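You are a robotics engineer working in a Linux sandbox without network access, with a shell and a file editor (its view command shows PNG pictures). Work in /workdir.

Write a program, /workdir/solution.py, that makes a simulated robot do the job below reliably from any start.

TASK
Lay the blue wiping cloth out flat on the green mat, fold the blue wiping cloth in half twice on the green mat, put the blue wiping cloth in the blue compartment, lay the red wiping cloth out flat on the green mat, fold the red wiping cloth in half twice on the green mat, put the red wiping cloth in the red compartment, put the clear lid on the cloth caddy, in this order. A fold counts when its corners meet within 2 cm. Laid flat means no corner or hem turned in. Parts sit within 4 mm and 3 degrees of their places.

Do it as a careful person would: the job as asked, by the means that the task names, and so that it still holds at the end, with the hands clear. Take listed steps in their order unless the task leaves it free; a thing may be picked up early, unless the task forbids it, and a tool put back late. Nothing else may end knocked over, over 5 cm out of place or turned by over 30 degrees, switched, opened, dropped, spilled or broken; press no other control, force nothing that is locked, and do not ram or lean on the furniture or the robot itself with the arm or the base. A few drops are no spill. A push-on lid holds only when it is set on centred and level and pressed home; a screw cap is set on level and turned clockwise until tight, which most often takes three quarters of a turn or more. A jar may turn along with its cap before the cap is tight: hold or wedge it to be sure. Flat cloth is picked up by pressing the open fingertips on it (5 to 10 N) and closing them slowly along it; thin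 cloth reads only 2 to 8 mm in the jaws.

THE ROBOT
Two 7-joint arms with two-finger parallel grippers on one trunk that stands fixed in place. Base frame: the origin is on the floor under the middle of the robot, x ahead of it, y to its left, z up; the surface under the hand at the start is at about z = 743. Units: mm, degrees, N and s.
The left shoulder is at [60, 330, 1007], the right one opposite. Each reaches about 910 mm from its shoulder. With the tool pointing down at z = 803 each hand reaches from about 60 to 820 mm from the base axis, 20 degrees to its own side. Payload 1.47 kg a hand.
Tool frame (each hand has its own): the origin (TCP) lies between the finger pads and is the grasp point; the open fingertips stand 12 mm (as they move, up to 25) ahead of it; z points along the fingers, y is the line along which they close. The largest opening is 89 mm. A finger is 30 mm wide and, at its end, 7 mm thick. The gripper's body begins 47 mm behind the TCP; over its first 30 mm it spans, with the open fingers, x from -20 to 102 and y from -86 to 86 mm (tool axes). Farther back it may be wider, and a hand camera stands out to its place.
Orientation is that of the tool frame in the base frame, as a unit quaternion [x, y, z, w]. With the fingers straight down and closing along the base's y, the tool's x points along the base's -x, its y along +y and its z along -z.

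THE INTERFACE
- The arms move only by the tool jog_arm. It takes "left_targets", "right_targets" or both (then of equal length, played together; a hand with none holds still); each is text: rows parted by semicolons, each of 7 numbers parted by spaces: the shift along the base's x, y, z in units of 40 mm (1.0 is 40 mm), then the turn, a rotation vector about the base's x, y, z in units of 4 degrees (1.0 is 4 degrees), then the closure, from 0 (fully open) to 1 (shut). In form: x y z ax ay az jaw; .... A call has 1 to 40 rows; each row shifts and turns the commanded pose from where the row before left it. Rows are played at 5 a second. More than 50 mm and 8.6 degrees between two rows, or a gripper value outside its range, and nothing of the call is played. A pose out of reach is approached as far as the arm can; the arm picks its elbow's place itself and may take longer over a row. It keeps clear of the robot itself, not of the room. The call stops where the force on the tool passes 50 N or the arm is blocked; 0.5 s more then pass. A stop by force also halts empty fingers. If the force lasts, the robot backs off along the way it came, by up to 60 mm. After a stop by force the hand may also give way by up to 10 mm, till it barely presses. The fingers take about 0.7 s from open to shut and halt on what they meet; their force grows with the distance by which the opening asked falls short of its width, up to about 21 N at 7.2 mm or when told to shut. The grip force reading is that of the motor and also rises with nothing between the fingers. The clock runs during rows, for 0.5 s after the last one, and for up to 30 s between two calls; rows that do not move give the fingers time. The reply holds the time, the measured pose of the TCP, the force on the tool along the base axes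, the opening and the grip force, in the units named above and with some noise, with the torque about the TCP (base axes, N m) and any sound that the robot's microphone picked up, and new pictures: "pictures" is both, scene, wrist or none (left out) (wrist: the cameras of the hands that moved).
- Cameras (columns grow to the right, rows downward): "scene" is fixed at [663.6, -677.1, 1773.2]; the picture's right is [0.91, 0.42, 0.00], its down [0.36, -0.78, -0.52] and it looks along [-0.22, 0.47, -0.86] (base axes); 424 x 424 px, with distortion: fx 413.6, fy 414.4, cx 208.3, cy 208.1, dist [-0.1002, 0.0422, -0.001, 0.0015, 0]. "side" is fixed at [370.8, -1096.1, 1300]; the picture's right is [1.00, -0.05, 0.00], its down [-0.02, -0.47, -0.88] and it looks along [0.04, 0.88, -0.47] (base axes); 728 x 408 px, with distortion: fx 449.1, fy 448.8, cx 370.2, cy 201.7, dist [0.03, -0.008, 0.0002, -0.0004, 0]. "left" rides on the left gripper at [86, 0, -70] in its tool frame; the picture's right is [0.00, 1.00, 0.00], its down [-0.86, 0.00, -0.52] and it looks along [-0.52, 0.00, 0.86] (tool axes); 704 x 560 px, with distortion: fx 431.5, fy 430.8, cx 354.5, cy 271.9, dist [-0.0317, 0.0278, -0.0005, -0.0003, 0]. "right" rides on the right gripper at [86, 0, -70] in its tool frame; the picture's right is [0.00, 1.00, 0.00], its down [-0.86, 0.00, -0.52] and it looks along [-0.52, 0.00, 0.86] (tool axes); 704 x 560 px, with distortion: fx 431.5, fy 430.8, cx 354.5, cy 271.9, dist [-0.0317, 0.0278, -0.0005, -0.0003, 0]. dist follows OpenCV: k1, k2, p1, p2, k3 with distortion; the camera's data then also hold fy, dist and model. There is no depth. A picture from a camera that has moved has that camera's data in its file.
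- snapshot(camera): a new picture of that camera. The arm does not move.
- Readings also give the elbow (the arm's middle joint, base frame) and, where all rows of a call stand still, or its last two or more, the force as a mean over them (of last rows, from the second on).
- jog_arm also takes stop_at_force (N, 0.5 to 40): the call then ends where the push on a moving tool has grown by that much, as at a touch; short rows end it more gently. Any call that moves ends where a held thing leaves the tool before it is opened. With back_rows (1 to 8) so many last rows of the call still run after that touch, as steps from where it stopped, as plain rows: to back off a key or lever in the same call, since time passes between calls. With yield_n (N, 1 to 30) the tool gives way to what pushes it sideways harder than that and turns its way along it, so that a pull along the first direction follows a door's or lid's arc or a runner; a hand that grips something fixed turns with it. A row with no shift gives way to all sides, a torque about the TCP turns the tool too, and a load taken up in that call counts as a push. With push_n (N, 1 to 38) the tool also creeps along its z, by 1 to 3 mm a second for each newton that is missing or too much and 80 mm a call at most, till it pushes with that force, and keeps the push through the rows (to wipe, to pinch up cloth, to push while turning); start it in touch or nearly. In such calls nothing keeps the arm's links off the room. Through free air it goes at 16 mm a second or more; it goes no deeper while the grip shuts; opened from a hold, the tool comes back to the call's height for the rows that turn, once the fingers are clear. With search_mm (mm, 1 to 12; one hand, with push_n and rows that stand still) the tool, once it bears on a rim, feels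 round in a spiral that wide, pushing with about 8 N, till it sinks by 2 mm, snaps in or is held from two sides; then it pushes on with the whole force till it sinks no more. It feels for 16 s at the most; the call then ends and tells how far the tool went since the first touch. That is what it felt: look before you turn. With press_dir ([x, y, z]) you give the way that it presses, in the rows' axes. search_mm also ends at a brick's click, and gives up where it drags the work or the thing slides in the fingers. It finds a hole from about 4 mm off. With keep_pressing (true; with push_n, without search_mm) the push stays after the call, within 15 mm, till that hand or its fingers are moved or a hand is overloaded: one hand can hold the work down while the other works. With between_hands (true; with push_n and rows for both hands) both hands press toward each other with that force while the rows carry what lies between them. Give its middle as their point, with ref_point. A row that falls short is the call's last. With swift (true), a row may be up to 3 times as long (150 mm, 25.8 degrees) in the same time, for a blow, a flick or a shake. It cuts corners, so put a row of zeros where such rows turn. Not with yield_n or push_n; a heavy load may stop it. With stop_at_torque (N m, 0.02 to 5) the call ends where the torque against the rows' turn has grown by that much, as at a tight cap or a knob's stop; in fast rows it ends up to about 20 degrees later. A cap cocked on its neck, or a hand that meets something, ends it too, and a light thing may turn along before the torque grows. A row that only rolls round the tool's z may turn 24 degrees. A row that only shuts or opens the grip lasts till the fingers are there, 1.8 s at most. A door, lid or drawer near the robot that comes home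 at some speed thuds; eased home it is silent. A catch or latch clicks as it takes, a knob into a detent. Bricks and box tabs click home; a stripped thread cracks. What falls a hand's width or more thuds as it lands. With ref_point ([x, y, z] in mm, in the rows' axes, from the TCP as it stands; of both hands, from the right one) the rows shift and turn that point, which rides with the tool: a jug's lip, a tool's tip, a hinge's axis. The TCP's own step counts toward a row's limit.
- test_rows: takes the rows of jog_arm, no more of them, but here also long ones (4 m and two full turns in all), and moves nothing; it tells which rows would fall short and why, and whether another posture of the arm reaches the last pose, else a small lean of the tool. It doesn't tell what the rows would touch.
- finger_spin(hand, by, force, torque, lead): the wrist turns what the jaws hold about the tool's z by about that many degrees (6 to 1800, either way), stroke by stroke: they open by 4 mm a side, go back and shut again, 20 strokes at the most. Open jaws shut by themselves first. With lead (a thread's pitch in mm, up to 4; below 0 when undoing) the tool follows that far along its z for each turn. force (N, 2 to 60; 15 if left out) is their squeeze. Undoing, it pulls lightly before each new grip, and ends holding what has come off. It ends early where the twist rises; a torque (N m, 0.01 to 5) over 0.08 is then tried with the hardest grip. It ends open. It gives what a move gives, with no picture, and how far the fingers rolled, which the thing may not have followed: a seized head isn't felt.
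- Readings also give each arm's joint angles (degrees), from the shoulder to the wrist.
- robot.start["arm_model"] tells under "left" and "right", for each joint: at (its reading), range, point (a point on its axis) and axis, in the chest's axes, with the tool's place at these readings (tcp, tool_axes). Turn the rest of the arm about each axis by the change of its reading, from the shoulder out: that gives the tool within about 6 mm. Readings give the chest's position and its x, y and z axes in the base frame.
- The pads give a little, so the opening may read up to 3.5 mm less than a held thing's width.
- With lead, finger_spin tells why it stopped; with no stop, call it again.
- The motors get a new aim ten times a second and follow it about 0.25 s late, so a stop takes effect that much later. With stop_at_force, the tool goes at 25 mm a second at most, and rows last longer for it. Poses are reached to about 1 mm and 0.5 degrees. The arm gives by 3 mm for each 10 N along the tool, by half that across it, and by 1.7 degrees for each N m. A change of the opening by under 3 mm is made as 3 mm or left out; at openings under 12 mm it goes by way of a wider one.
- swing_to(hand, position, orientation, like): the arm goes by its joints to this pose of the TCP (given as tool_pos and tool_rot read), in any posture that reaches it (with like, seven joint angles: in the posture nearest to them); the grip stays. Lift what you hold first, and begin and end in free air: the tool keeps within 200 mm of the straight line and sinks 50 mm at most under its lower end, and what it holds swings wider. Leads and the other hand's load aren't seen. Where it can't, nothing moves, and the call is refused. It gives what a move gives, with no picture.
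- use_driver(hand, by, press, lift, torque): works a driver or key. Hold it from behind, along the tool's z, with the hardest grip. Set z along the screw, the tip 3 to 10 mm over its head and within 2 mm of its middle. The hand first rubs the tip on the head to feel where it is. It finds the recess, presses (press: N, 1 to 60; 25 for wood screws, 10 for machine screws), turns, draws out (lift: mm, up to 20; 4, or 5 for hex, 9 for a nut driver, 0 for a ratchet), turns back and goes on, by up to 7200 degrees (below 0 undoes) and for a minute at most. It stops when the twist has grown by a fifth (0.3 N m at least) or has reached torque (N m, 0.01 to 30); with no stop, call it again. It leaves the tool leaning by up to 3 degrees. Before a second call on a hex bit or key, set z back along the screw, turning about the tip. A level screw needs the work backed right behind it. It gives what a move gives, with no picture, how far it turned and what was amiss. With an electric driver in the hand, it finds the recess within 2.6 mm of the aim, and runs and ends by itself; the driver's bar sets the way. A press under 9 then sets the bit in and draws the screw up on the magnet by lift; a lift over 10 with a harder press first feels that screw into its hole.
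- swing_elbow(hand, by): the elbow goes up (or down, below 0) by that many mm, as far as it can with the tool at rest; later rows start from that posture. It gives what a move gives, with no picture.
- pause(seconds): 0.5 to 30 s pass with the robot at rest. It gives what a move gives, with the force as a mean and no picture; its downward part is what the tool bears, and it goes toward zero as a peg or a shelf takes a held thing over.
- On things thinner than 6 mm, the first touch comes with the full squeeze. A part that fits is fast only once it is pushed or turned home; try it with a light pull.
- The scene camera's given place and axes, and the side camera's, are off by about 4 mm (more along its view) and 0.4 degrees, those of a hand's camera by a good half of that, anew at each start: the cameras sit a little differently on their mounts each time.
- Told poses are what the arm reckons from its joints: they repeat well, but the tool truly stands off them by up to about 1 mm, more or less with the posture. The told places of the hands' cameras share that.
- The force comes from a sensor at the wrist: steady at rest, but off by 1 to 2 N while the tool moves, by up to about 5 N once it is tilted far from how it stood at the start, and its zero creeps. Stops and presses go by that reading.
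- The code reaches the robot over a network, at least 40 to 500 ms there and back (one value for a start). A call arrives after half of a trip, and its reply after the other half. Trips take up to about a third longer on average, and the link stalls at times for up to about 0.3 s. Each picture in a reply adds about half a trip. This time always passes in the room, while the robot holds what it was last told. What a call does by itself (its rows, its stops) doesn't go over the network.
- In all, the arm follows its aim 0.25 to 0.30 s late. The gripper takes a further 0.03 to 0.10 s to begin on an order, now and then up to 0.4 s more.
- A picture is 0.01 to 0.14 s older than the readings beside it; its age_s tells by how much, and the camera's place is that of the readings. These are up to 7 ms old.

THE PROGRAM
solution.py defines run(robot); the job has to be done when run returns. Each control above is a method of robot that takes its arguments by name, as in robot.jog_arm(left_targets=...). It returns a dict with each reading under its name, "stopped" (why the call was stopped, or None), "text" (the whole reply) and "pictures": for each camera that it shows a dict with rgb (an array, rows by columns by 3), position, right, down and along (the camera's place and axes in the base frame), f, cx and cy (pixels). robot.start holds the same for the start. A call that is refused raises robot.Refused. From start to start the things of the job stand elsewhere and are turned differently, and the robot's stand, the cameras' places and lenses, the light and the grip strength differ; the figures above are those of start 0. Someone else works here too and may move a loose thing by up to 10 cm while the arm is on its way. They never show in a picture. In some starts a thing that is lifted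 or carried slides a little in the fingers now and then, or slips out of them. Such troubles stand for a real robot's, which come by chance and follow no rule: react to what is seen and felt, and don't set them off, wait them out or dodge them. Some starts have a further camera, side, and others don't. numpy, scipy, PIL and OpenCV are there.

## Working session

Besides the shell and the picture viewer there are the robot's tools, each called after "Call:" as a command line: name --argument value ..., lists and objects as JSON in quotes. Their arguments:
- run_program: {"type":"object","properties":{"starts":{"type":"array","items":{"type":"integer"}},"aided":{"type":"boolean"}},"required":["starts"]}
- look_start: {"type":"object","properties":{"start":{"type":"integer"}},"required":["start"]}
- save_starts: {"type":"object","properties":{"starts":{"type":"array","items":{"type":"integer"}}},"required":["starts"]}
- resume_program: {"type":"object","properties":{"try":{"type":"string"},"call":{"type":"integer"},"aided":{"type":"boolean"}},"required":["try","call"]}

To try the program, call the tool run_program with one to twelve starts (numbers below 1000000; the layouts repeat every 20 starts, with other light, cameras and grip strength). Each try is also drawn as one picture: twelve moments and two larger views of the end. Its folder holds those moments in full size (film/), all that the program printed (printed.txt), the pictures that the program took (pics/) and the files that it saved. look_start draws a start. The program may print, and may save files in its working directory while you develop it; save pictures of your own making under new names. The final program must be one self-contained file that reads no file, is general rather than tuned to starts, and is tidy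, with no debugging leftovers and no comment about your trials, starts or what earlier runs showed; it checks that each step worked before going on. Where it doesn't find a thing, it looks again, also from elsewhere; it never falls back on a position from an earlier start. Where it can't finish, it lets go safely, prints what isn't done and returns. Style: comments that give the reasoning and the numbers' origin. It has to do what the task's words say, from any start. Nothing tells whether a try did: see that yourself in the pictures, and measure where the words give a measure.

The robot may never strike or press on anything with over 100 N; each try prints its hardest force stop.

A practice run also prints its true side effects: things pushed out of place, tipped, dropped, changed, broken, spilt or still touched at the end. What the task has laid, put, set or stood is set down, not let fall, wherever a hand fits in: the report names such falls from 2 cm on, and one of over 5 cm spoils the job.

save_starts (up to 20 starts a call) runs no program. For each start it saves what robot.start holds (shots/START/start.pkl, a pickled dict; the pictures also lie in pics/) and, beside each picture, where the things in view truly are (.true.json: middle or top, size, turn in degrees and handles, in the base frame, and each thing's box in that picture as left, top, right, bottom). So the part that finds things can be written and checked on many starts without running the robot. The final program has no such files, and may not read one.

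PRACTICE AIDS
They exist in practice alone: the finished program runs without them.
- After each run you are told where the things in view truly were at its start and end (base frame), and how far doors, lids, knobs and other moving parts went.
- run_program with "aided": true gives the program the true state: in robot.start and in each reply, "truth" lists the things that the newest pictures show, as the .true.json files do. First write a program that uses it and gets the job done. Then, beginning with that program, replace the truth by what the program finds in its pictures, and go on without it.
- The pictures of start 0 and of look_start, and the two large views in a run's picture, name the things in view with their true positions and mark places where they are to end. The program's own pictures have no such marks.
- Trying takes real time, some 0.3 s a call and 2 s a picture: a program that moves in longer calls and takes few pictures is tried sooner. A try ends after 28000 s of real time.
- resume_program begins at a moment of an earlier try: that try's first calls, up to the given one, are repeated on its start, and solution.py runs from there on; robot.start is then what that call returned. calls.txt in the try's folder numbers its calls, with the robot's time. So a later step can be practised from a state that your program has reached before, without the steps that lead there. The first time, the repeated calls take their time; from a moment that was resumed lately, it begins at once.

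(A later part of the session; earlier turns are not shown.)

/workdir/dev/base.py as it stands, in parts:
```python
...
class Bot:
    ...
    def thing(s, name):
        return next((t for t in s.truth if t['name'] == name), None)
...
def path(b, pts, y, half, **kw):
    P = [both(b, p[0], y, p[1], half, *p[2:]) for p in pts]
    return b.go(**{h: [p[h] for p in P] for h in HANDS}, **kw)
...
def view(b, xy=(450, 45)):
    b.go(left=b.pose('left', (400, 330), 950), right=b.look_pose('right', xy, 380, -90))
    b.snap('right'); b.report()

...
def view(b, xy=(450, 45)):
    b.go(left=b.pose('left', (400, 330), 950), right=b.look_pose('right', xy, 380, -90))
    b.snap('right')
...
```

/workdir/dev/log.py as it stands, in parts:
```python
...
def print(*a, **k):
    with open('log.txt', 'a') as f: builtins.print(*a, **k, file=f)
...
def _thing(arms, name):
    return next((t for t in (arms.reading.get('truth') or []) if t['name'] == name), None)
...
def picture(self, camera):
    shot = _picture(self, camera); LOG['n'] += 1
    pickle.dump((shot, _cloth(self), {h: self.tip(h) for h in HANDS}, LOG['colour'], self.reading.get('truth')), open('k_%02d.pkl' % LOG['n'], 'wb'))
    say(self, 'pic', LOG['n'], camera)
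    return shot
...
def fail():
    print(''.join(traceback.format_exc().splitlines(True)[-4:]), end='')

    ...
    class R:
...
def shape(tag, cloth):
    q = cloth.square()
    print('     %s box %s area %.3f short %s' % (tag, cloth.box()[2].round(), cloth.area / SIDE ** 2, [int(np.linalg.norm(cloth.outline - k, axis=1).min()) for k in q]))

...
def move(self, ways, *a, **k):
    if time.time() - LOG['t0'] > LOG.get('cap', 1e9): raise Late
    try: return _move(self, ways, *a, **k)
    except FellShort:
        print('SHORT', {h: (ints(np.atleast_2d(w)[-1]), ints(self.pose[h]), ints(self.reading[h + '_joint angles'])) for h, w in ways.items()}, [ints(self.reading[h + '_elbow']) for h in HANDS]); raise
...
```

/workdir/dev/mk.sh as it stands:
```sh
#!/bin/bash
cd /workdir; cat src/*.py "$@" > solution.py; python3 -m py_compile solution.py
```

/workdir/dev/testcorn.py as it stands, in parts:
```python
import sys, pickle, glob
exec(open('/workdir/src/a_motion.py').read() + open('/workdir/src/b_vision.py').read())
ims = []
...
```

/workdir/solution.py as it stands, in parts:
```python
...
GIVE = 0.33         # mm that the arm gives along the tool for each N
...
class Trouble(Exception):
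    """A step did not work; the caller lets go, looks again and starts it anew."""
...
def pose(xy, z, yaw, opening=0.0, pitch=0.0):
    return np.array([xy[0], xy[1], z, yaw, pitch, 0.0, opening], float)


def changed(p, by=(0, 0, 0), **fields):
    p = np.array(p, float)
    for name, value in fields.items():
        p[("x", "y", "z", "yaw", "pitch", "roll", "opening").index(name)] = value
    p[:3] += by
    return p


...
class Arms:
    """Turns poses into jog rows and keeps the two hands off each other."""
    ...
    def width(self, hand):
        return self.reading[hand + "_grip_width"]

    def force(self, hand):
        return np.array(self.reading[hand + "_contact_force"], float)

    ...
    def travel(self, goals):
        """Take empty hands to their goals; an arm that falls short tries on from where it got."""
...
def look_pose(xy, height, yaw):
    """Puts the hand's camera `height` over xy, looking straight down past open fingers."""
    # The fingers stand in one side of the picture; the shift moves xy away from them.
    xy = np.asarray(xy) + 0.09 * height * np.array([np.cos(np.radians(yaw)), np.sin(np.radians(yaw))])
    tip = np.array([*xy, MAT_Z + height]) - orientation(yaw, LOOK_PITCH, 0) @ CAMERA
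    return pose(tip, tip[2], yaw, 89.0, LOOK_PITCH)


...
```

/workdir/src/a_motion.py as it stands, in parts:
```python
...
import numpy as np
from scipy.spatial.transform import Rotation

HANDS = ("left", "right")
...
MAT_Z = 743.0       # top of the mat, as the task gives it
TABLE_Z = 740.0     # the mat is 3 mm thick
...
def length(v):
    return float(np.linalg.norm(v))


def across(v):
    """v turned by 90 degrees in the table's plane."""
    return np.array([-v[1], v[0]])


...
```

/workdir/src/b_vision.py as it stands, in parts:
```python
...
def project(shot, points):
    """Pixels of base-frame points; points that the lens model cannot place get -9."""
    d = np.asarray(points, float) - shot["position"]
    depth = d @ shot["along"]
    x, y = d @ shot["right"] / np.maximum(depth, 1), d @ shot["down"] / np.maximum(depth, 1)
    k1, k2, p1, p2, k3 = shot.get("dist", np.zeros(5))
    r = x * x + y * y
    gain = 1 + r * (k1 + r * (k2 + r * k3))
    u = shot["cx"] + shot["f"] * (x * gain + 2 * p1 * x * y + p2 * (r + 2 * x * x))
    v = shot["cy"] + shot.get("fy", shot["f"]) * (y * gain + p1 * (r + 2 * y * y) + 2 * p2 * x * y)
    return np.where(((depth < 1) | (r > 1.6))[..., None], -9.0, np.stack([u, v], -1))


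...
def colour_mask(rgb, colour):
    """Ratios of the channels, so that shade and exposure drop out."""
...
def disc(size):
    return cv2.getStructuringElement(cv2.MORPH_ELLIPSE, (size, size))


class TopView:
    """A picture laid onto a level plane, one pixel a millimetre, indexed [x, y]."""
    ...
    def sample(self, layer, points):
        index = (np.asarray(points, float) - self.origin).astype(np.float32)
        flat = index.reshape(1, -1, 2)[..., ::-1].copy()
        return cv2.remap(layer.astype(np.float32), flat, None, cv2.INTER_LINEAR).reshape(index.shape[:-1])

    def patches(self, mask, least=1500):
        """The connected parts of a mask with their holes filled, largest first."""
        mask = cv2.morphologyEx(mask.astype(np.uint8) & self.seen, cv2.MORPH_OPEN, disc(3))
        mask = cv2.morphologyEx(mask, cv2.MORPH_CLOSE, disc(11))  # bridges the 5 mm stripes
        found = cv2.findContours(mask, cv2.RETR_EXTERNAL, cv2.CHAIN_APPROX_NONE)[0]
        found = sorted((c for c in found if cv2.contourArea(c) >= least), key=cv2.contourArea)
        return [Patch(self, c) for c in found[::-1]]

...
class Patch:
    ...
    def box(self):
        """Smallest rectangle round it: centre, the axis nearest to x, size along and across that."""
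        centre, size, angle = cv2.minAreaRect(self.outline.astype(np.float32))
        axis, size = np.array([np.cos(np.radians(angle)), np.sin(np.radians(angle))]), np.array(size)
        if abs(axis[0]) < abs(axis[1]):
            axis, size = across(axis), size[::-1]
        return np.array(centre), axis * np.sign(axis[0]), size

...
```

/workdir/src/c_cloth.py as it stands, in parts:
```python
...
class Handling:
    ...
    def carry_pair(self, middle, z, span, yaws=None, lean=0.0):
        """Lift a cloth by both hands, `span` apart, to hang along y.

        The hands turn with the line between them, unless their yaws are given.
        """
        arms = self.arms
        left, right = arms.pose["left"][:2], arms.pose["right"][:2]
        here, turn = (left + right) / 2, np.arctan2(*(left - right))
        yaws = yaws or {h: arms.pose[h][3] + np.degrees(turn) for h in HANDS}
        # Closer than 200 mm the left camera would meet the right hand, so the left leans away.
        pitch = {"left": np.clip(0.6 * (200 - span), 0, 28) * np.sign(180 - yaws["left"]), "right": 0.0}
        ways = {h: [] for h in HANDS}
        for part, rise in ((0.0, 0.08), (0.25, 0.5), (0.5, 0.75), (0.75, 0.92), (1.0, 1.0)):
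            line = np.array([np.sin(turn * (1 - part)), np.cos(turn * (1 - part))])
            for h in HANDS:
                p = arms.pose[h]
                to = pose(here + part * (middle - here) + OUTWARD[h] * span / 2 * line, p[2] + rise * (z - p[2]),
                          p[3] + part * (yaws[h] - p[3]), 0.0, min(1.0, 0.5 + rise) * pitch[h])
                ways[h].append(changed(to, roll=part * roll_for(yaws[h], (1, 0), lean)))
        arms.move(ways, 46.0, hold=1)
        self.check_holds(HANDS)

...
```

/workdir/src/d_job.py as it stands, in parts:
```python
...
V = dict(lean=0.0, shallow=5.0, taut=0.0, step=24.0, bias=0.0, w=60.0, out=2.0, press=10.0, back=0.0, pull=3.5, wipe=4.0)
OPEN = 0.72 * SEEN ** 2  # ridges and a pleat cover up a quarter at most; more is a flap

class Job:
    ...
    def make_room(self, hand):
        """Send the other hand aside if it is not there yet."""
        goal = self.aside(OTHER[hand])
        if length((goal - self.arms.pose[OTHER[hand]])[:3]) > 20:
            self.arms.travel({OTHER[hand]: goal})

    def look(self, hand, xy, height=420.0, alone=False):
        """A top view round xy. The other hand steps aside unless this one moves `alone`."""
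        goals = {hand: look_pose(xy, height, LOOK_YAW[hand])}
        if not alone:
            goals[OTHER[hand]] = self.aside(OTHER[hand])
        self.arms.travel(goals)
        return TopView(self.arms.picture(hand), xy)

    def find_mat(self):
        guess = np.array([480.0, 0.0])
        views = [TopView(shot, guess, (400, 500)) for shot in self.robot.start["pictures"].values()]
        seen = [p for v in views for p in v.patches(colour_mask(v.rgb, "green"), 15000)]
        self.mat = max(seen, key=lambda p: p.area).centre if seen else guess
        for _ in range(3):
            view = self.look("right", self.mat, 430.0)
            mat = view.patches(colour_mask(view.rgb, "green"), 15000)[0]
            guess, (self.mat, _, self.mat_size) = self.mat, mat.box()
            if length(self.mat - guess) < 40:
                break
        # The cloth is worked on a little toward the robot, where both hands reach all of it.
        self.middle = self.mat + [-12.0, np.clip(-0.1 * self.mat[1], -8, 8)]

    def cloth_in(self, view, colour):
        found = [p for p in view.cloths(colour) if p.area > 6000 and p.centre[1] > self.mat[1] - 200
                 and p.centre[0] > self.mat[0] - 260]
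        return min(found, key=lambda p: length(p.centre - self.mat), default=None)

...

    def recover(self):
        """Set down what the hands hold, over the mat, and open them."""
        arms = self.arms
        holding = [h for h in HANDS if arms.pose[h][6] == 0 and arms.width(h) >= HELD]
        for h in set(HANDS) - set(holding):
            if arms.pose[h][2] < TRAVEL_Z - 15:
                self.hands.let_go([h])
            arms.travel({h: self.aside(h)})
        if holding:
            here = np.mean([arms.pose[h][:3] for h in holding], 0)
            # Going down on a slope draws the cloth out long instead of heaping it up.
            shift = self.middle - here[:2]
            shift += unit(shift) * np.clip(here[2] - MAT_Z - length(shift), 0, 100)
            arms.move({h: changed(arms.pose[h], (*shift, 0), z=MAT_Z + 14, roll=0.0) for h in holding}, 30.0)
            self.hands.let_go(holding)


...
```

```bash
cd /workdir && python3 - <<'EOF'
p='src/b_vision.py'; s=open(p).read()
s=s.replace('''        index = (np.asarray(points, float) - self.origin).astype(np.float32)
        flat = index.reshape(1, -1, 2)[..., ::-1].copy()
        return cv2.remap(layer.astype(np.float32), flat, None, cv2.INTER_LINEAR).reshape(index.shape[:-1])
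''','''        index = np.moveaxis(np.asarray(points, float) - self.origin, -1, 0)
        return map_coordinates(layer.astype(np.float32), index, order=1)
''')
open(p,'w').write(s)
p='src/a_motion.py'; s=open(p).read()
s=s.replace("from scipy.spatial.transform","from scipy.ndimage import map_coordinates\nfrom scipy.spatial.transform")
open(p,'w').write(s)
EOF
cat > dev/mock.py <<'EOF'
"""Offline stand-in: integrates rows, has a floor, hands out stored pictures."""
import pickle, glob, numpy as np
from scipy.spatial.transform import Rotation as Ro
class Mock:
    class Refused(Exception): pass
    def __init__(s, start=0):
        s.start = pickle.load(open('/workdir/shots/%d/start.pkl' % start, 'rb')); s.r = {k: v for k, v in s.start.items() if k != 'pictures'}
        s.p = {h: np.array(s.r[h + '_tool_pos']) for h in ('left', 'right')}; s.R = {h: Ro.from_quat(s.r[h + '_tool_rot']) for h in s.p}
        s.yaw = dict.fromkeys(s.p, 0.0); s.shot = None; s.floor = 745.0
    def jog_arm(s, **k):
        n = 0
        for h in s.p:
            if h + '_targets' not in k: continue
            rows = np.array([[float(v) for v in r.split()] for r in k[h + '_targets'].split(';')]); n = len(rows)
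            assert n <= 40 and np.isfinite(rows).all()
            for r in rows:
                assert np.linalg.norm(r[:3]) * 40 <= 50 and 0 <= r[6] <= 1 and (np.linalg.norm(r[3:6]) * 4 <= 8.6 or not r[:5].any()), r
                s.p[h] = s.p[h] + r[:3] * 40; s.R[h] = Ro.from_rotvec(r[3:6] * 4, degrees=True) * s.R[h]; s.yaw[h] += r[5] * 4
            w = max(89 * (1 - rows[-1][6]), 2.0); A = s.R[h].as_matrix()
            tip = s.p[h][2] + A[2, 2] * (np.sqrt(55 ** 2 - (w / 2 - 9) ** 2) - 30) - 15 * abs(A[2, 0])
            f = max(0, s.floor - tip) / 0.33
            s.r.update({h + '_tool_pos': list(s.p[h] + [0, 0, f * 0.33]), h + '_tool_rot': list(s.R[h].as_quat()), h + '_grip_width': w, h + '_contact_force': [0, 0, f],
                        h + '_joint angles': [0] * 6 + [(1 if h == 'left' else -1) * s.yaw[h] - 135]})
        s.r['time_s'] += 0.2 * n + 0.7
        return dict(s.r, stopped=None)
    def swing_elbow(s, **k): return dict(s.r, stopped=None)
    pause = swing_elbow
    def snapshot(s, camera): return dict(s.r, pictures={camera: s.shot})
EOF
cat > dev/dry.py <<'EOF'
import sys, glob, pickle, traceback, os
sys.path.insert(0, '/workdir/dev'); from mock import Mock
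exec(''.join(open(f).read() for f in sorted(glob.glob('/workdir/src/*.py'))))
def load(f):
    shot, t, tips, col, T = pickle.load(open(f, 'rb'))
    rob = Mock(); job = Job(rob); rob.shot = shot
    s = f.split('_start')[1].split('/')[0]
    import json
    job.mat = np.array(next(x for x in json.load(open('/workdir/shots/%d/pics/000_scene.true.json' % (int(s) % 20)))['things'] if x['name'] == 'green mat')['top'][:2])
    job.mat_size = np.array([380., 350]); job.middle = job.mat + [-12.0, np.clip(-0.1 * job.mat[1], -8, 8)]
    job.look('right', job.mat)
    return job, job.cloth_in(TopView(shot, job.mat), col), t
if __name__ == '__main__':
  for f in sys.argv[2:]:
    job, cloth, t = load(f)
    try:
        t0 = job.arms.reading['time_s']
        exec(sys.argv[1]); print(f[-24:], 'ok %.0fs' % (job.arms.reading['time_s'] - t0))
    except Exception: print(f[-24:], ''.join(traceback.format_exc().splitlines(True)[-4:]))
EOF
L=$(for s in 0 1 3 4 5 7 10 11 12 13 14 16; do ls runs/023_start$s/k_*.pkl | tail -1; done)
python3 dev/dry.py "
h, w = job.hem_holds(cloth); print(w, h and {k: (np.round(v[0]).tolist(), round(v[1])) for k, v in h.items()})
if h: job.lay_by_hem(h, w); job.look('right', job.mat); job.smooth(cloth, w)
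" $L; python3 dev/show.py 4 330 $L
```

```text
None None
runs/023_start0/k_06.pkl ok 0s
-1 {'left': ([357.0, 162.0], 94), 'right': ([375.0, -76.0], -266)}
runs/023_start1/k_05.pkl ok 46s
1 {'left': ([528.0, 90.0], 91), 'right': ([533.0, -154.0], -269)}
runs/023_start3/k_07.pkl ok 46s
-1 {'left': ([444.0, 254.0], 92), 'right': ([453.0, 26.0], -268)}
runs/023_start4/k_06.pkl ok 46s
-1 {'left': ([517.0, 99.0], 221), 'right': ([361.0, -36.0], -139)}
runs/023_start5/k_05.pkl ok 38s
-1 {'left': ([526.0, 143.0], 6), 'right': ([297.0, 118.0], -174)}
runs/023_start7/k_06.pkl   File "<string>", line 819, in lay_pair
  File "<string>", line 656, in carry_pair
  File "<string>", line 206, in move
Trouble: the hands would touch each other

1 {'left': ([562.0, 139.0], 83), 'right': ([534.0, -96.0], -277)}
uns/023_start10/k_06.pkl ok 46s
-1 {'left': ([362.0, 153.0], 273), 'right': ([352.0, -33.0], -267)}
uns/023_start11/k_10.pkl ok 39s
-1 {'left': ([564.0, 248.0], 5), 'right': ([333.0, 229.0], -175)}
uns/023_start12/k_06.pkl ok 43s
-1 {'left': ([572.0, 178.0], 3), 'right': ([331.0, 164.0], -177)}
uns/023_start13/k_09.pkl ok 33s
1 {'left': ([566.0, 111.0], 76), 'right': ([508.0, -120.0], -284)}
uns/023_start14/k_06.pkl ok 47s
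1 {'left': ([621.0, 188.0], 83), 'right': ([592.0, -53.0], -277)}
uns/023_start16/k_07.pkl ok 46s
```

View /workdir/t.png

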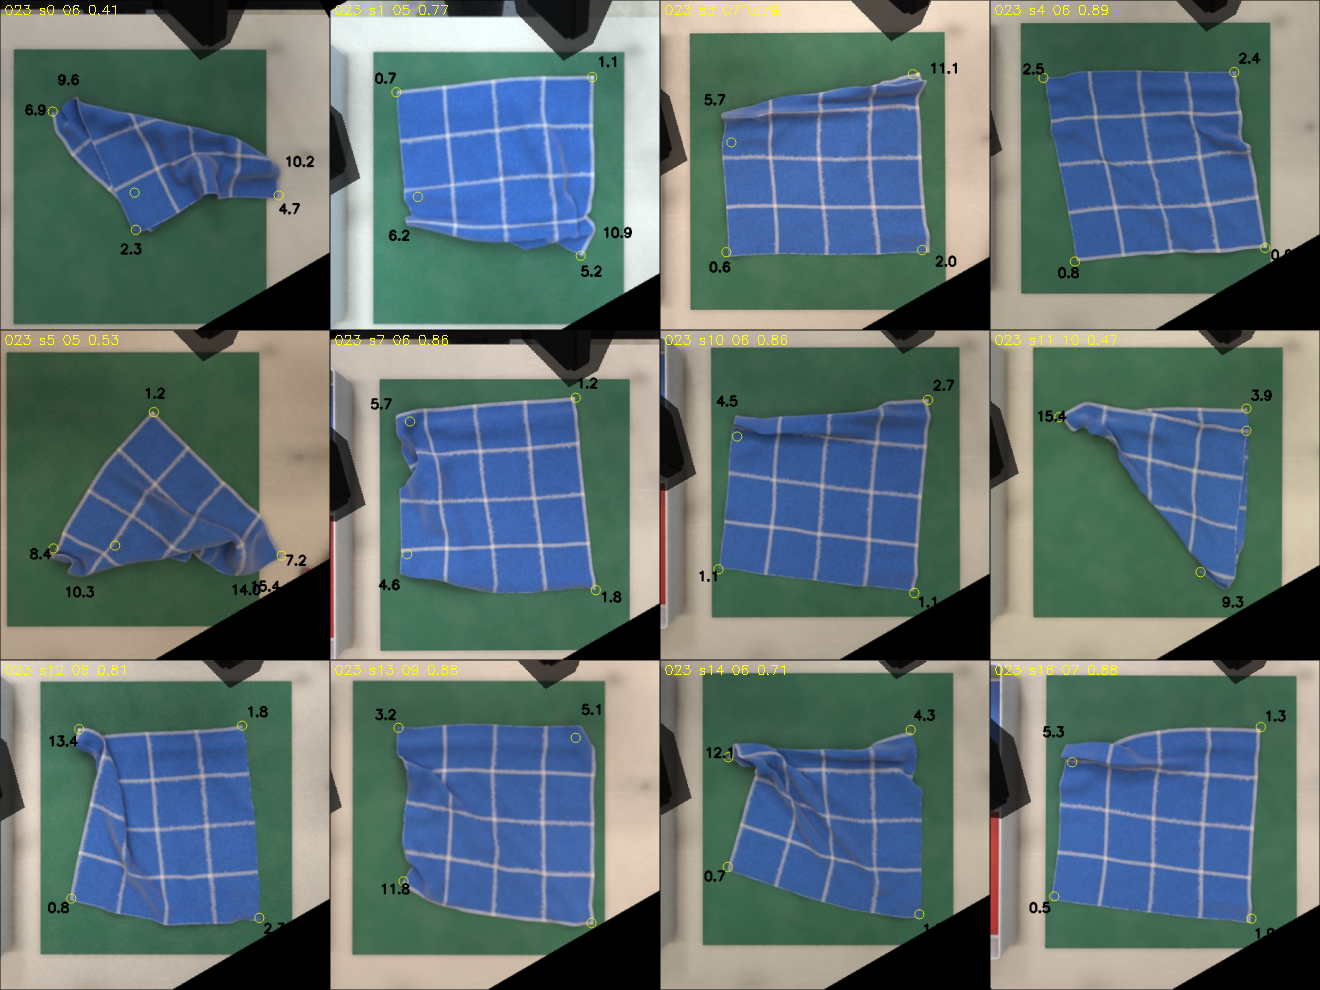

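```bash
cd /workdir && python3 - <<'EOF'
p='src/c_cloth.py'; s=open(p).read()
old=s[s.index("        # Closer than 200 mm the left camera"):s.index("        ways = {h: [] for h in HANDS}")]
new='''        # A camera between the hands needs 200 mm of span and two need 240; else their hands lean apart.
        inward = [h for h in HANDS if abs(yaws[h]) < 180]
        pitch = {h: np.clip(0.6 * (160 + 40 * len(inward) - span), 0, 28) * (h in inward) for h in HANDS}
'''
s=s.replace(old,new)
open(p,'w').write(s)
EOF
L=$(for s in 0 1 3 4 5 7 10 11 12 13 14 16; do ls runs/023_start$s/k_*.pkl | tail -1; done)
python3 dev/dry.py "
h, w = job.hem_holds(cloth)
if h: job.lay_by_hem(h, w); job.look('right', job.mat); job.smooth(cloth, w)
job.look('right', job.mat); job.fold_first(cloth)" $L
grep -B2 "^R[12]" runs/020_start{0,4,12,5,3}/log.txt | grep -E "pic|R[12]" | cut -c1-110 | head -40
```

```text
runs/023_start0/k_06.pkl ok 18s
runs/023_start1/k_05.pkl ok 66s
runs/023_start3/k_07.pkl ok 66s
runs/023_start4/k_06.pkl ok 66s
runs/023_start5/k_05.pkl   File "<string>", line 256, in travel
  File "<string>", line 283, in travel_once
  File "<string>", line 206, in move
Trouble: the hands would touch each other

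runs/023_start7/k_06.pkl ok 63s
uns/023_start10/k_06.pkl ok 66s
uns/023_start11/k_10.pkl ok 59s
uns/023_start12/k_06.pkl ok 63s
uns/023_start13/k_09.pkl ok 53s
uns/023_start14/k_06.pkl ok 67s
uns/023_start16/k_07.pkl ok 66s
```

```bash
cd /workdir && grep -B3 "R[12]" runs/020_start{0,4,12,1,2,6,8}/log.txt | grep -E "pic|R[12]" | cut -c1-100 | head -50
```

```text
(no output)
```

```bash
cd /workdir && ls runs/020_start0 | head; python3 - <<'EOF'
import glob,pickle,numpy as np,itertools
for f in sorted(glob.glob('/workdir/runs/020_start*/k_*.pkl')):
    shot,t,tips,col,_=pickle.load(open(f,'rb'))
    if not t or 'own_corners' not in t or shot['along'][2]>-0.8: continue
    k=np.array(t['own_corners']); d=sorted(np.linalg.norm(a-b) for a,b in itertools.combinations(k,2))
    if d[1]<25 and d[2]>200: print('strip',f[14:],np.round(d[:2]))
    elif d[-1]<50: print('packet',f[14:],round(d[-1]))
EOF
```

```text
calls.txt
film
film.png
k_01.pkl
k_02.pkl
k_03.pkl
k_04.pkl
k_05.pkl
k_06.pkl
k_07.pkl
strip 020_start15/k_12.pkl [6. 9.]
packet 020_start15/k_13.pkl 23
packet 020_start15/k_14.pkl 23
strip 020_start15/k_29.pkl [ 6. 18.]
strip 020_start15/k_30.pkl [ 6. 18.]
packet 020_start15/k_31.pkl 26
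packet 020_start15/k_32.pkl 26
strip 020_start18/k_41.pkl [15. 18.]
strip 020_start18/k_42.pkl [15. 18.]
strip 020_start9/k_13.pkl [12. 15.]
packet 020_start9/k_14.pkl 46
packet 020_start9/k_15.pkl 46
```

```bash
cd /workdir && python3 dev/dry.py "job.fold_second(cloth); job.look('right', job.mat)" runs/020_start15/k_12.pkl runs/020_start15/k_29.pkl runs/020_start18/k_41.pkl runs/020_start9/k_13.pkl; python3 dev/dry.py "job.stow(cloth, job.mat + [-96, -305]); job.look('right', job.mat); job.stow(cloth, job.mat + [85, -305]); job.recover()" runs/020_start15/k_14.pkl runs/020_start15/k_32.pkl runs/020_start9/k_15.pkl
python3 - <<'EOF'
import glob,pickle,cv2,numpy as np
ims=[]
for s in (0,5,7,16):
    row=[]
    for n in ('c90','c270','l90','l270'):
        shot,t=pickle.load(open('/workdir/runs/023_start%d/l_%s.pkl'%(s,n),'rb'))
        row.append(cv2.resize(shot['rgb'][:,:,::-1],(352,280),interpolation=cv2.INTER_AREA))
    ims.append(np.hstack(row))
cv2.imwrite('/workdir/t.png',np.vstack(ims))
EOF
```

```text
uns/020_start15/k_12.pkl ok 28s
uns/020_start15/k_29.pkl ok 28s
uns/020_start18/k_41.pkl ok 21s
runs/020_start9/k_13.pkl ok 21s
uns/020_start15/k_14.pkl ok 37s
uns/020_start15/k_32.pkl ok 37s
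runs/020_start9/k_15.pkl ok 37s
```

View /workdir/t.png

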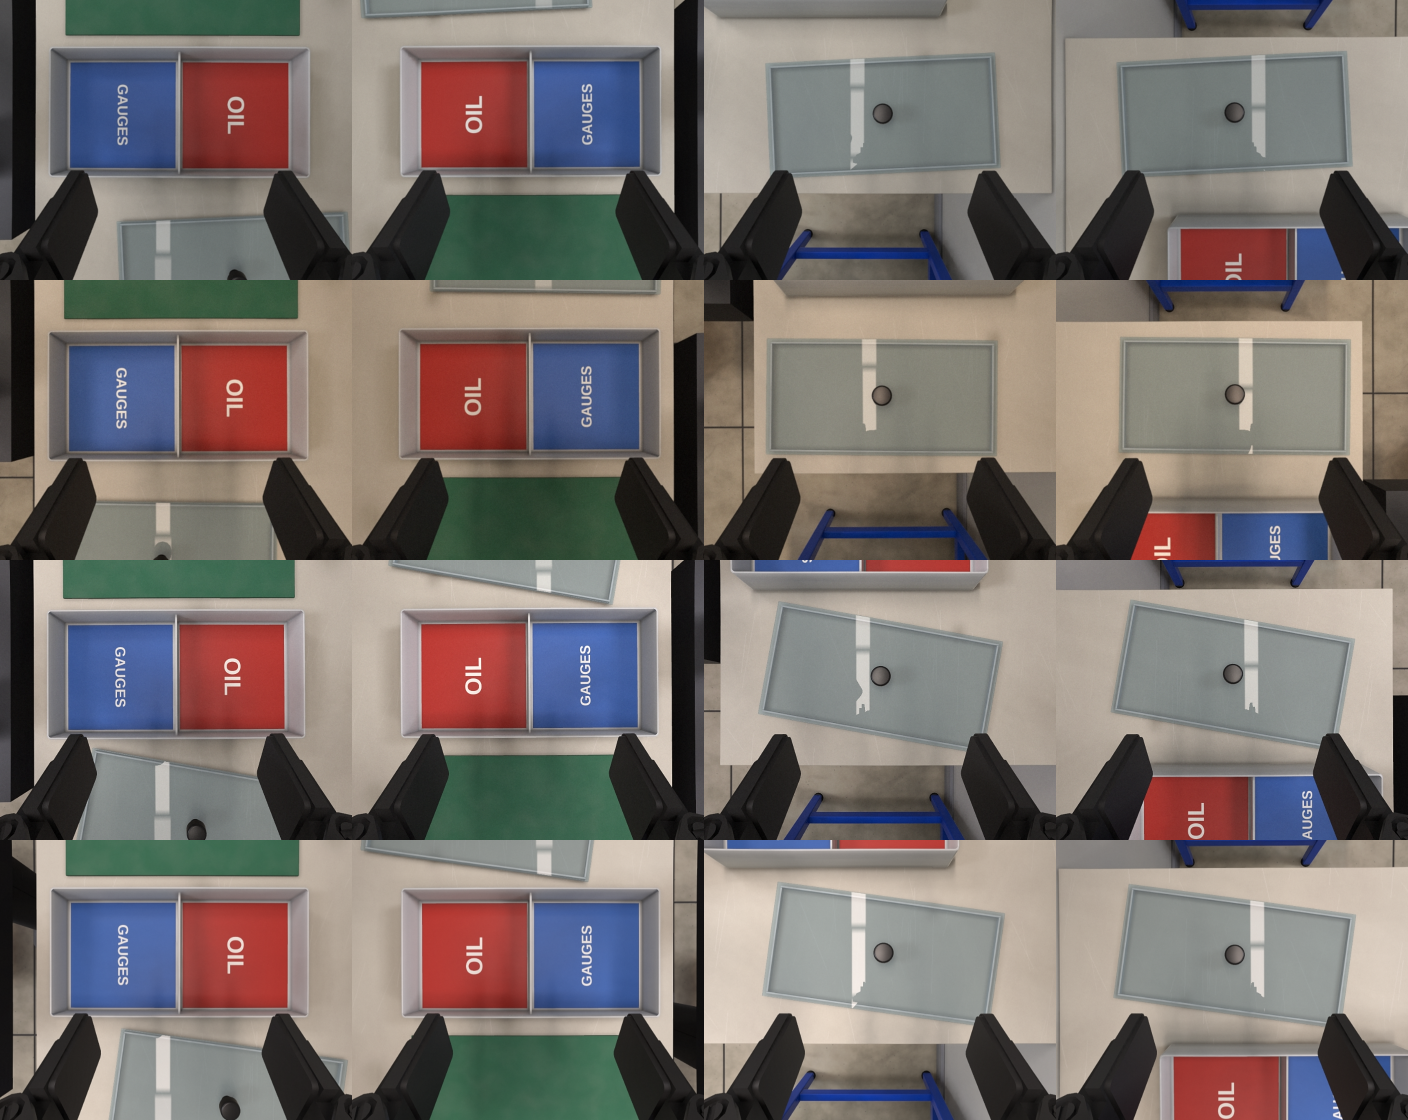

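```bash
cd /workdir && cat >> src/b_vision.py <<'EOF'


LID = np.array([366.0, 184.0])  # the lid and the caddy's rim, measured in top views
RIM_Z = TABLE_Z + 50            # heights from the parallax between two views
PLATE = 9.0                     # the lid's top over its foot; the knob's widest part is at 26
KNOB = 26.0


def heading(turn):
    return np.array([np.cos(np.radians(turn)), np.sin(np.radians(turn))])


def fit_rim(view, centre, turns, search):
    """Centre and turn of the lid-sized rectangle with the sharpest edges near a guess."""
    light = np.log(view.rgb.astype(np.float32).mean(2) + 8)
    seen, best = cv2.erode(view.seen, disc(9)), (-1.0, centre, 0.0)
    for turn in turns:
        axes, score, middle = (heading(turn), across(heading(turn))), 0.0, np.array(centre, float)
        for k, (out, along) in enumerate((axes, axes[::-1])):
            # Both edges are searched a little farther than `search`, as the size is known to 2 mm.
            deep = np.arange(-search - 3, search + 3.5, 0.5)
            run = np.linspace(-0.4, 0.4, 40) * LID[1 - k]
            edges = []
            for side in (1, -1):
                points = centre + (side * LID[k] / 2 + deep)[:, None, None] * out + run[:, None] * along
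                step = view.sample(light, points + out) - view.sample(light, points - out)
                edges.append(abs(np.median(step * view.sample(seen, points), 1)))
            pairs = np.sqrt(np.outer(*edges)) * (abs(deep[:, None] - deep) <= 3)
            i, j = np.unravel_index(pairs.argmax(), pairs.shape)
            score, middle = score + pairs[i, j] * LID[1 - k], middle + (deep[i] + deep[j]) / 2 * out
        best = max(best, (score, middle, float(turn)), key=lambda b: b[0])
    return best[1], best[2], best[0] / LID.sum()


def find_knob(view):
    """The lid's knob: a 28 mm disc that is darker than a ring round it. Returns place and contrast."""
    light = np.log(view.rgb.astype(np.float32).max(2) + 8)
    radius = np.hypot(*np.mgrid[-30:31, -30:31])
    angle = np.degrees(np.arctan2(*np.mgrid[-30:31, -30:31])) % 360 // 60
    mean = lambda part: cv2.filter2D(light, -1, (part / part.sum()).astype(np.float32))
    # Every sixth of the ring has to be brighter, which rules out edges and the corners of dark things.
    ring = np.min([mean((radius > 19) & (radius < 27) & (angle == k)) for k in range(6)], 0)
    contrast = (ring - mean((radius > 7) & (radius < 13))) * cv2.erode(view.seen, disc(55))
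    place = np.array(np.unravel_index(contrast.argmax(), contrast.shape)) + view.origin
    # Its outline gives the centre more finely than its shaded face does.
    ways, reach = np.stack([heading(a) for a in range(0, 360, 10)]), np.arange(9.0, 20.0, 0.25)
    for _ in range(2):
        rise = np.gradient(view.sample(light, place + reach[:, None, None] * ways), axis=0)
        place = place + 2 * (reach[rise.argmax(0)] @ ways) / len(ways)
    return place, float(contrast.max())


def caddy_in(view):
    """Centre and turn of the open caddy in a view on its rim, or None."""
    floors = [view.patches(colour_mask(view.rgb, colour), 12000) for colour in ("blue", "red")]
    pairs = [(a.box()[0], b.box()[0]) for a in floors[0] for b in floors[1] if 130 < length(a.centre - b.centre) < 200]
    if not pairs:
        return None
    blue, red = pairs[0]
    turn = np.degrees(np.arctan2(*(red - blue)[::-1]))
    # The floors lie deeper than the rim, so they seem nearer to the camera's foot than they are.
    eye = view.shot["position"]
    centre = eye[:2] + ((blue + red) / 2 - eye[:2]) * (eye[2] - MAT_Z) / (eye[2] - RIM_Z)
    return fit_rim(view, centre, turn + np.arange(-5, 5.1, 0.25), 7)[:2]
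EOF
cat > dev/testlid.py <<'EOF'
import glob, pickle, time
exec(''.join(open(f).read() for f in sorted(glob.glob('/workdir/src/*.py'))))
for d in sorted(glob.glob('/workdir/runs/023_start*')):
    out = []
    for kind in 'cl':
        r = []
        for y in (90, 270):
            shot, t = pickle.load(open('%s/l_%s%d.pkl' % (d, kind, y), 'rb')); c = np.array(t['centre'][:2]); yaw = (t['yaw'] + 180) % 180 - 90
            if kind == 'c':
                p, a = caddy_in(TopView(shot, c + [9, -7], (260, 200), RIM_Z)); r.append([*(p - c), a - yaw])
            else:
                k, con = find_knob(TopView(shot, c + [9, -7], (260, 200), TABLE_Z + KNOB))
                v = TopView(shot, k, (260, 200), TABLE_Z + PLATE); t0 = time.time()
                a = fit_rim(v, k, np.arange(-90, 90, 1.5), 5)[1]; p, a, sc = fit_rim(v, k, a + np.arange(-1.5, 1.6, .25), 5)
                r.append([*(k - c), *(p - c), a - yaw, con, sc, time.time() - t0])
        r = np.array(r); out.append('%s mean %s diff %s' % (kind, r.mean(0).round(1).tolist() if kind == 'c' else r.mean(0).round(2).tolist(), ((r[0] - r[1])[:5] / 2).round(1).tolist()))
    print(d[-7:], *out)
EOF
python3 dev/testlid.py
```

```text
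_start0 c mean [1.0, 0.2, -0.1] diff [2.6, 2.7, -0.1] l mean [-0.09, -0.05, 4.66, 0.16, -0.5, 0.55, 0.16, 0.17] diff [2.3, 3.5, 2.5, 5.3, 0.0]
_start1 c mean [0.8, -2.0, 0.0] diff [-2.4, -0.0, 0.0] l mean [-0.47, 0.25, -3.47, 2.87, 0.12, 0.55, 0.12, 0.17] diff [-2.1, 1.3, -2.1, 6.0, -0.1]
start10 c mean [-0.7, 0.3, 0.1] diff [1.1, -2.3, -0.1] l mean [0.41, 0.23, 0.78, 0.29, 0.62, 0.45, 0.13, 0.17] diff [0.8, -0.0, 1.0, -1.0, -0.1]
start11 c mean [0.3, 0.0, 0.0] diff [0.2, -0.6, -0.0] l mean [-0.25, 0.05, -0.25, 0.05, 0.25, 0.42, 0.12, 0.17] diff [0.3, 1.4, 0.2, 0.2, 0.0]
start12 c mean [0.8, -1.3, 0.0] diff [0.4, -2.3, -0.0] l mean [-1.47, -0.98, -4.42, -2.58, -0.12, 0.46, 0.13, 0.17] diff [-0.1, 0.3, -0.6, 0.8, -0.1]
start13 c mean [0.6, -0.7, 0.0] diff [-0.4, 0.5, -0.1] l mean [-0.63, -0.63, 4.53, 2.53, 0.12, 0.42, 0.14, 0.16] diff [-0.4, 1.1, -0.8, -0.6, -0.1]
start14 c mean [1.3, -0.6, 0.1] diff [1.2, 1.6, 0.0] l mean [0.45, -0.98, -2.53, -1.34, 0.0, 0.5, 0.14, 0.16] diff [2.1, 3.4, 1.8, 5.4, 0.0]
start16 c mean [1.4, 0.3, -0.1] diff [3.5, 0.2, -0.1] l mean [0.45, 0.7, -2.15, 1.07, 0.0, 0.47, 0.15, 0.17] diff [3.0, 2.4, 3.6, 4.4, 0.0]
_start3 c mean [0.6, 0.3, 0.2] diff [-4.4, 0.6, -0.2] l mean [1.03, 0.37, 5.96, 4.55, 0.25, 0.44, 0.2, 0.16] diff [-4.2, 2.9, -4.6, 1.9, 0.0]
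_start4 c mean [1.5, -0.6, -0.0] diff [-1.8, -1.5, -0.2] l mean [0.36, -0.54, 0.86, -0.5, 0.25, 0.54, 0.13, 0.16] diff [-1.6, 0.8, -1.8, -0.2, 0.0]
_start5 c mean [0.2, -0.2, -0.0] diff [0.7, -1.3, -0.0] l mean [-0.36, -0.31, 4.01, -0.37, 0.25, 0.36, 0.16, 0.16] diff [0.9, 0.4, 0.8, 2.4, 0.0]
_start7 c mean [0.2, -0.7, 0.1] diff [-0.3, -1.3, 0.0] l mean [-0.1, -0.47, 0.04, -0.37, -0.12, 0.47, 0.13, 0.16] diff [-0.4, 0.6, -0.2, -0.6, -0.1]
```

```bash
cd /workdir && cat >> src/b_vision.py <<'EOF'


def lid_in(shot, near, foot):
    """Knob and turn of the lid in a picture, if its foot is at that height; or None."""
    knob, contrast = find_knob(TopView(shot, near, (250, 220), foot + KNOB))
    view = TopView(shot, knob, (220, 220), foot + PLATE)
    turn = fit_rim(view, knob, np.arange(-90, 90, 1.5), 5)[1]
    turn, sharpness = fit_rim(view, knob, turn + np.arange(-1.5, 1.6, 0.25), 5)[1:]
    # The knob is about 0.45 darker in log light, and the edges step by about 0.14.
    return (knob, turn) if contrast > 0.2 and sharpness > 0.05 else None
EOF
python3 - <<'EOF'
p='/workdir/src/d_job.py'; s=open(p).read()
s=s.replace('''    def recover(self):''','''    # ---- the lid

    def locate(self, name, place, finder):
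        """Centre and turn of a rigid thing. Two looks from opposite sides cancel the camera's error."""
        place = np.asarray(place, float)
        for shift, height in (((0, 0), 350), ((0, 0), 480), ((130, -60), 480), ((-90, -60), 480), ((0, 120), 480)):
            finds, aim = [], place + shift
            for _ in range(5):
                # The first look is from the side that the wrist is turned to already.
                yaw = -270.0 if (self.arms.pose["right"][3] < -180) != bool(finds) else -90.0
                self.arms.travel({"right": look_pose(aim, height, yaw)})
                found = finder(self.arms.picture("right"), aim)
                if found is None:
                    break
                if height > 350 or length(found[0] - aim) > (12 if finds else 45):
                    finds, aim, height = [], found[0], 350
                    continue
                finds, aim = finds + [found], found[0]
                if len(finds) == 2:
                    (a, turn_a), (b, turn_b) = finds
                    return (a + b) / 2, turn_a + ((turn_b - turn_a + 90) % 180 - 90) / 2
        raise Trouble("the %s is not to be found" % name)

    def find_caddy(self):
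        self.make_room("right")
        self.caddy = self.locate("caddy", self.caddy[0], lambda shot, xy: caddy_in(TopView(shot, xy, (330, 260), RIM_Z)))
        return self.caddy

    def find_lid(self, place, foot):
        return self.locate("lid", place, lambda shot, xy: lid_in(shot, xy, foot))

    def put_lid(self, knob, turn, foot):
        """Take the lid by its knob, set it on the caddy and press it home."""
        arms = self.arms
        centre, caddy_turn = self.caddy
        # The fingers close along the lid's length, so that its long ends cannot dip.
        yaw = (turn + 90) % 180 - 180
        grip = pose(knob, foot + PLATE + 5, yaw, 60.0)
        arms.travel({"right": changed(grip, (0, 0, 40))})
        if arms.move({"right": grip}, 5.0, stop_at_force=8.0):
            raise Trouble("the fingers have come down on something beside the knob")
        arms.shift(["right"], hold=3, opening=0.0)
        print('grip', arms.width('right'), arms.force('right'))
        if abs(arms.width("right") - 27) > 4:
            raise Trouble("the knob is not in the fingers")
        seat = pose(centre, SEAT + PLATE + 5, yaw + (caddy_turn - turn + 90) % 180 - 90)
        over = changed(seat, (0, 0, 18))
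        arms.move({"right": [changed(arms.pose["right"], z=over[2]), over]}, 22.0, hold=2)
        if abs(arms.width("right") - 27) > 4:
            raise Trouble("the lid has slipped")
        print('over', arms.width('right'), arms.force('right'), _thing(arms, 'clear lid'))
        arms.move({"right": changed(seat, (0, 0, -6))}, 2.0, stop_at_force=5.0)
        print('touch', arms.tip('right') - seat[:3], arms.force('right'))
        arms.picture('scene'); print(_thing(arms, 'clear lid'))
        arms.move({"right": arms.pose["right"]}, hold=12, push_n=24.0)
        print('press', arms.tip('right') - seat[:3], arms.force('right'), arms.pose['right'][2] - seat[2], arms.reading['text'][-200:])
        arms.move({"right": changed(arms.pose["right"], (0, 0, GIVE * arms.force("right")[2]))}, 4.0)
        arms.move({"right": [changed(arms.pose["right"], opening=60.0)] * 3 + [changed(arms.pose["right"], (0, 0, 60), opening=60.0)]})

    def recover(self):''')
s=s.replace('''        self.middle = self.mat + [-12.0, np.clip(-0.1 * self.mat[1], -8, 8)]
''','''        self.middle = self.mat + [-12.0, np.clip(-0.1 * self.mat[1], -8, 8)]
        self.caddy = (self.mat + [0, -300], 0.0)
''')
s=s.replace("OPEN = 0.72","SEAT = RIM_Z - 6\nOPEN = 0.72")
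open(p,'w').write(s)
EOF
cat > dev/t6.py <<'EOF'

def run(robot):
    job = Job(robot); arms = job.arms
    job.find_mat()
    try:
        print('caddy', job.find_caddy())
        knob, turn = job.find_lid(job.caddy[0] + [40, -240], TABLE_Z); print('lid', knob, turn, _thing(arms, 'clear lid'))
        job.put_lid(knob, turn, TABLE_Z)
        print('after', job.find_lid(job.caddy[0], SEAT), _thing(arms, 'clear lid'), _thing(arms, 'cloth caddy'))
    except Exception: fail()
EOF
dev/mk.sh dev/log.py dev/t6.py; cat > /tmp/d.py <<'EOF'
import sys, os, pickle; sys.path.insert(0, '/workdir/dev'); from mock import Mock
os.chdir('/tmp'); exec(open('/workdir/solution.py').read())
rob = Mock(); job = Job(rob); job.mat = np.array([439., 45]); job.caddy = (job.mat + [0, -300], 0.0)
rob.shot = pickle.load(open('/workdir/runs/023_start0/l_c90.pkl', 'rb'))[0]; builtins.print(job.find_caddy())
rob.shot = pickle.load(open('/workdir/runs/023_start0/l_l90.pkl', 'rb'))[0]; r = job.find_lid(job.caddy[0] + [40, -240], TABLE_Z); builtins.print(r)
Arms.width = lambda s, h: 27; rob.floor = 0
job.put_lid(*r, TABLE_Z); builtins.print(job.arms.pose, job.arms.reading['time_s'])
EOF
python3 /tmp/d.py
```

```text
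(array([ 437.61514715, -257.79427811]), -0.05460997138203219)
(array([ 524.19854585, -509.54567523]), 2.5)
{'left': array([ 3.79000000e+02,  3.85000000e+02,  9.00000000e+02,  0.00000000e+00,
       -1.38777878e-17,  0.00000000e+00,  4.00000000e+01]), 'right': array([ 4.37613616e+02, -2.57793637e+02,  8.52000000e+02, -9.00548073e+01,
       -8.58801235e-05, -3.68541723e-05,  6.00000000e+01])} 37.2
```

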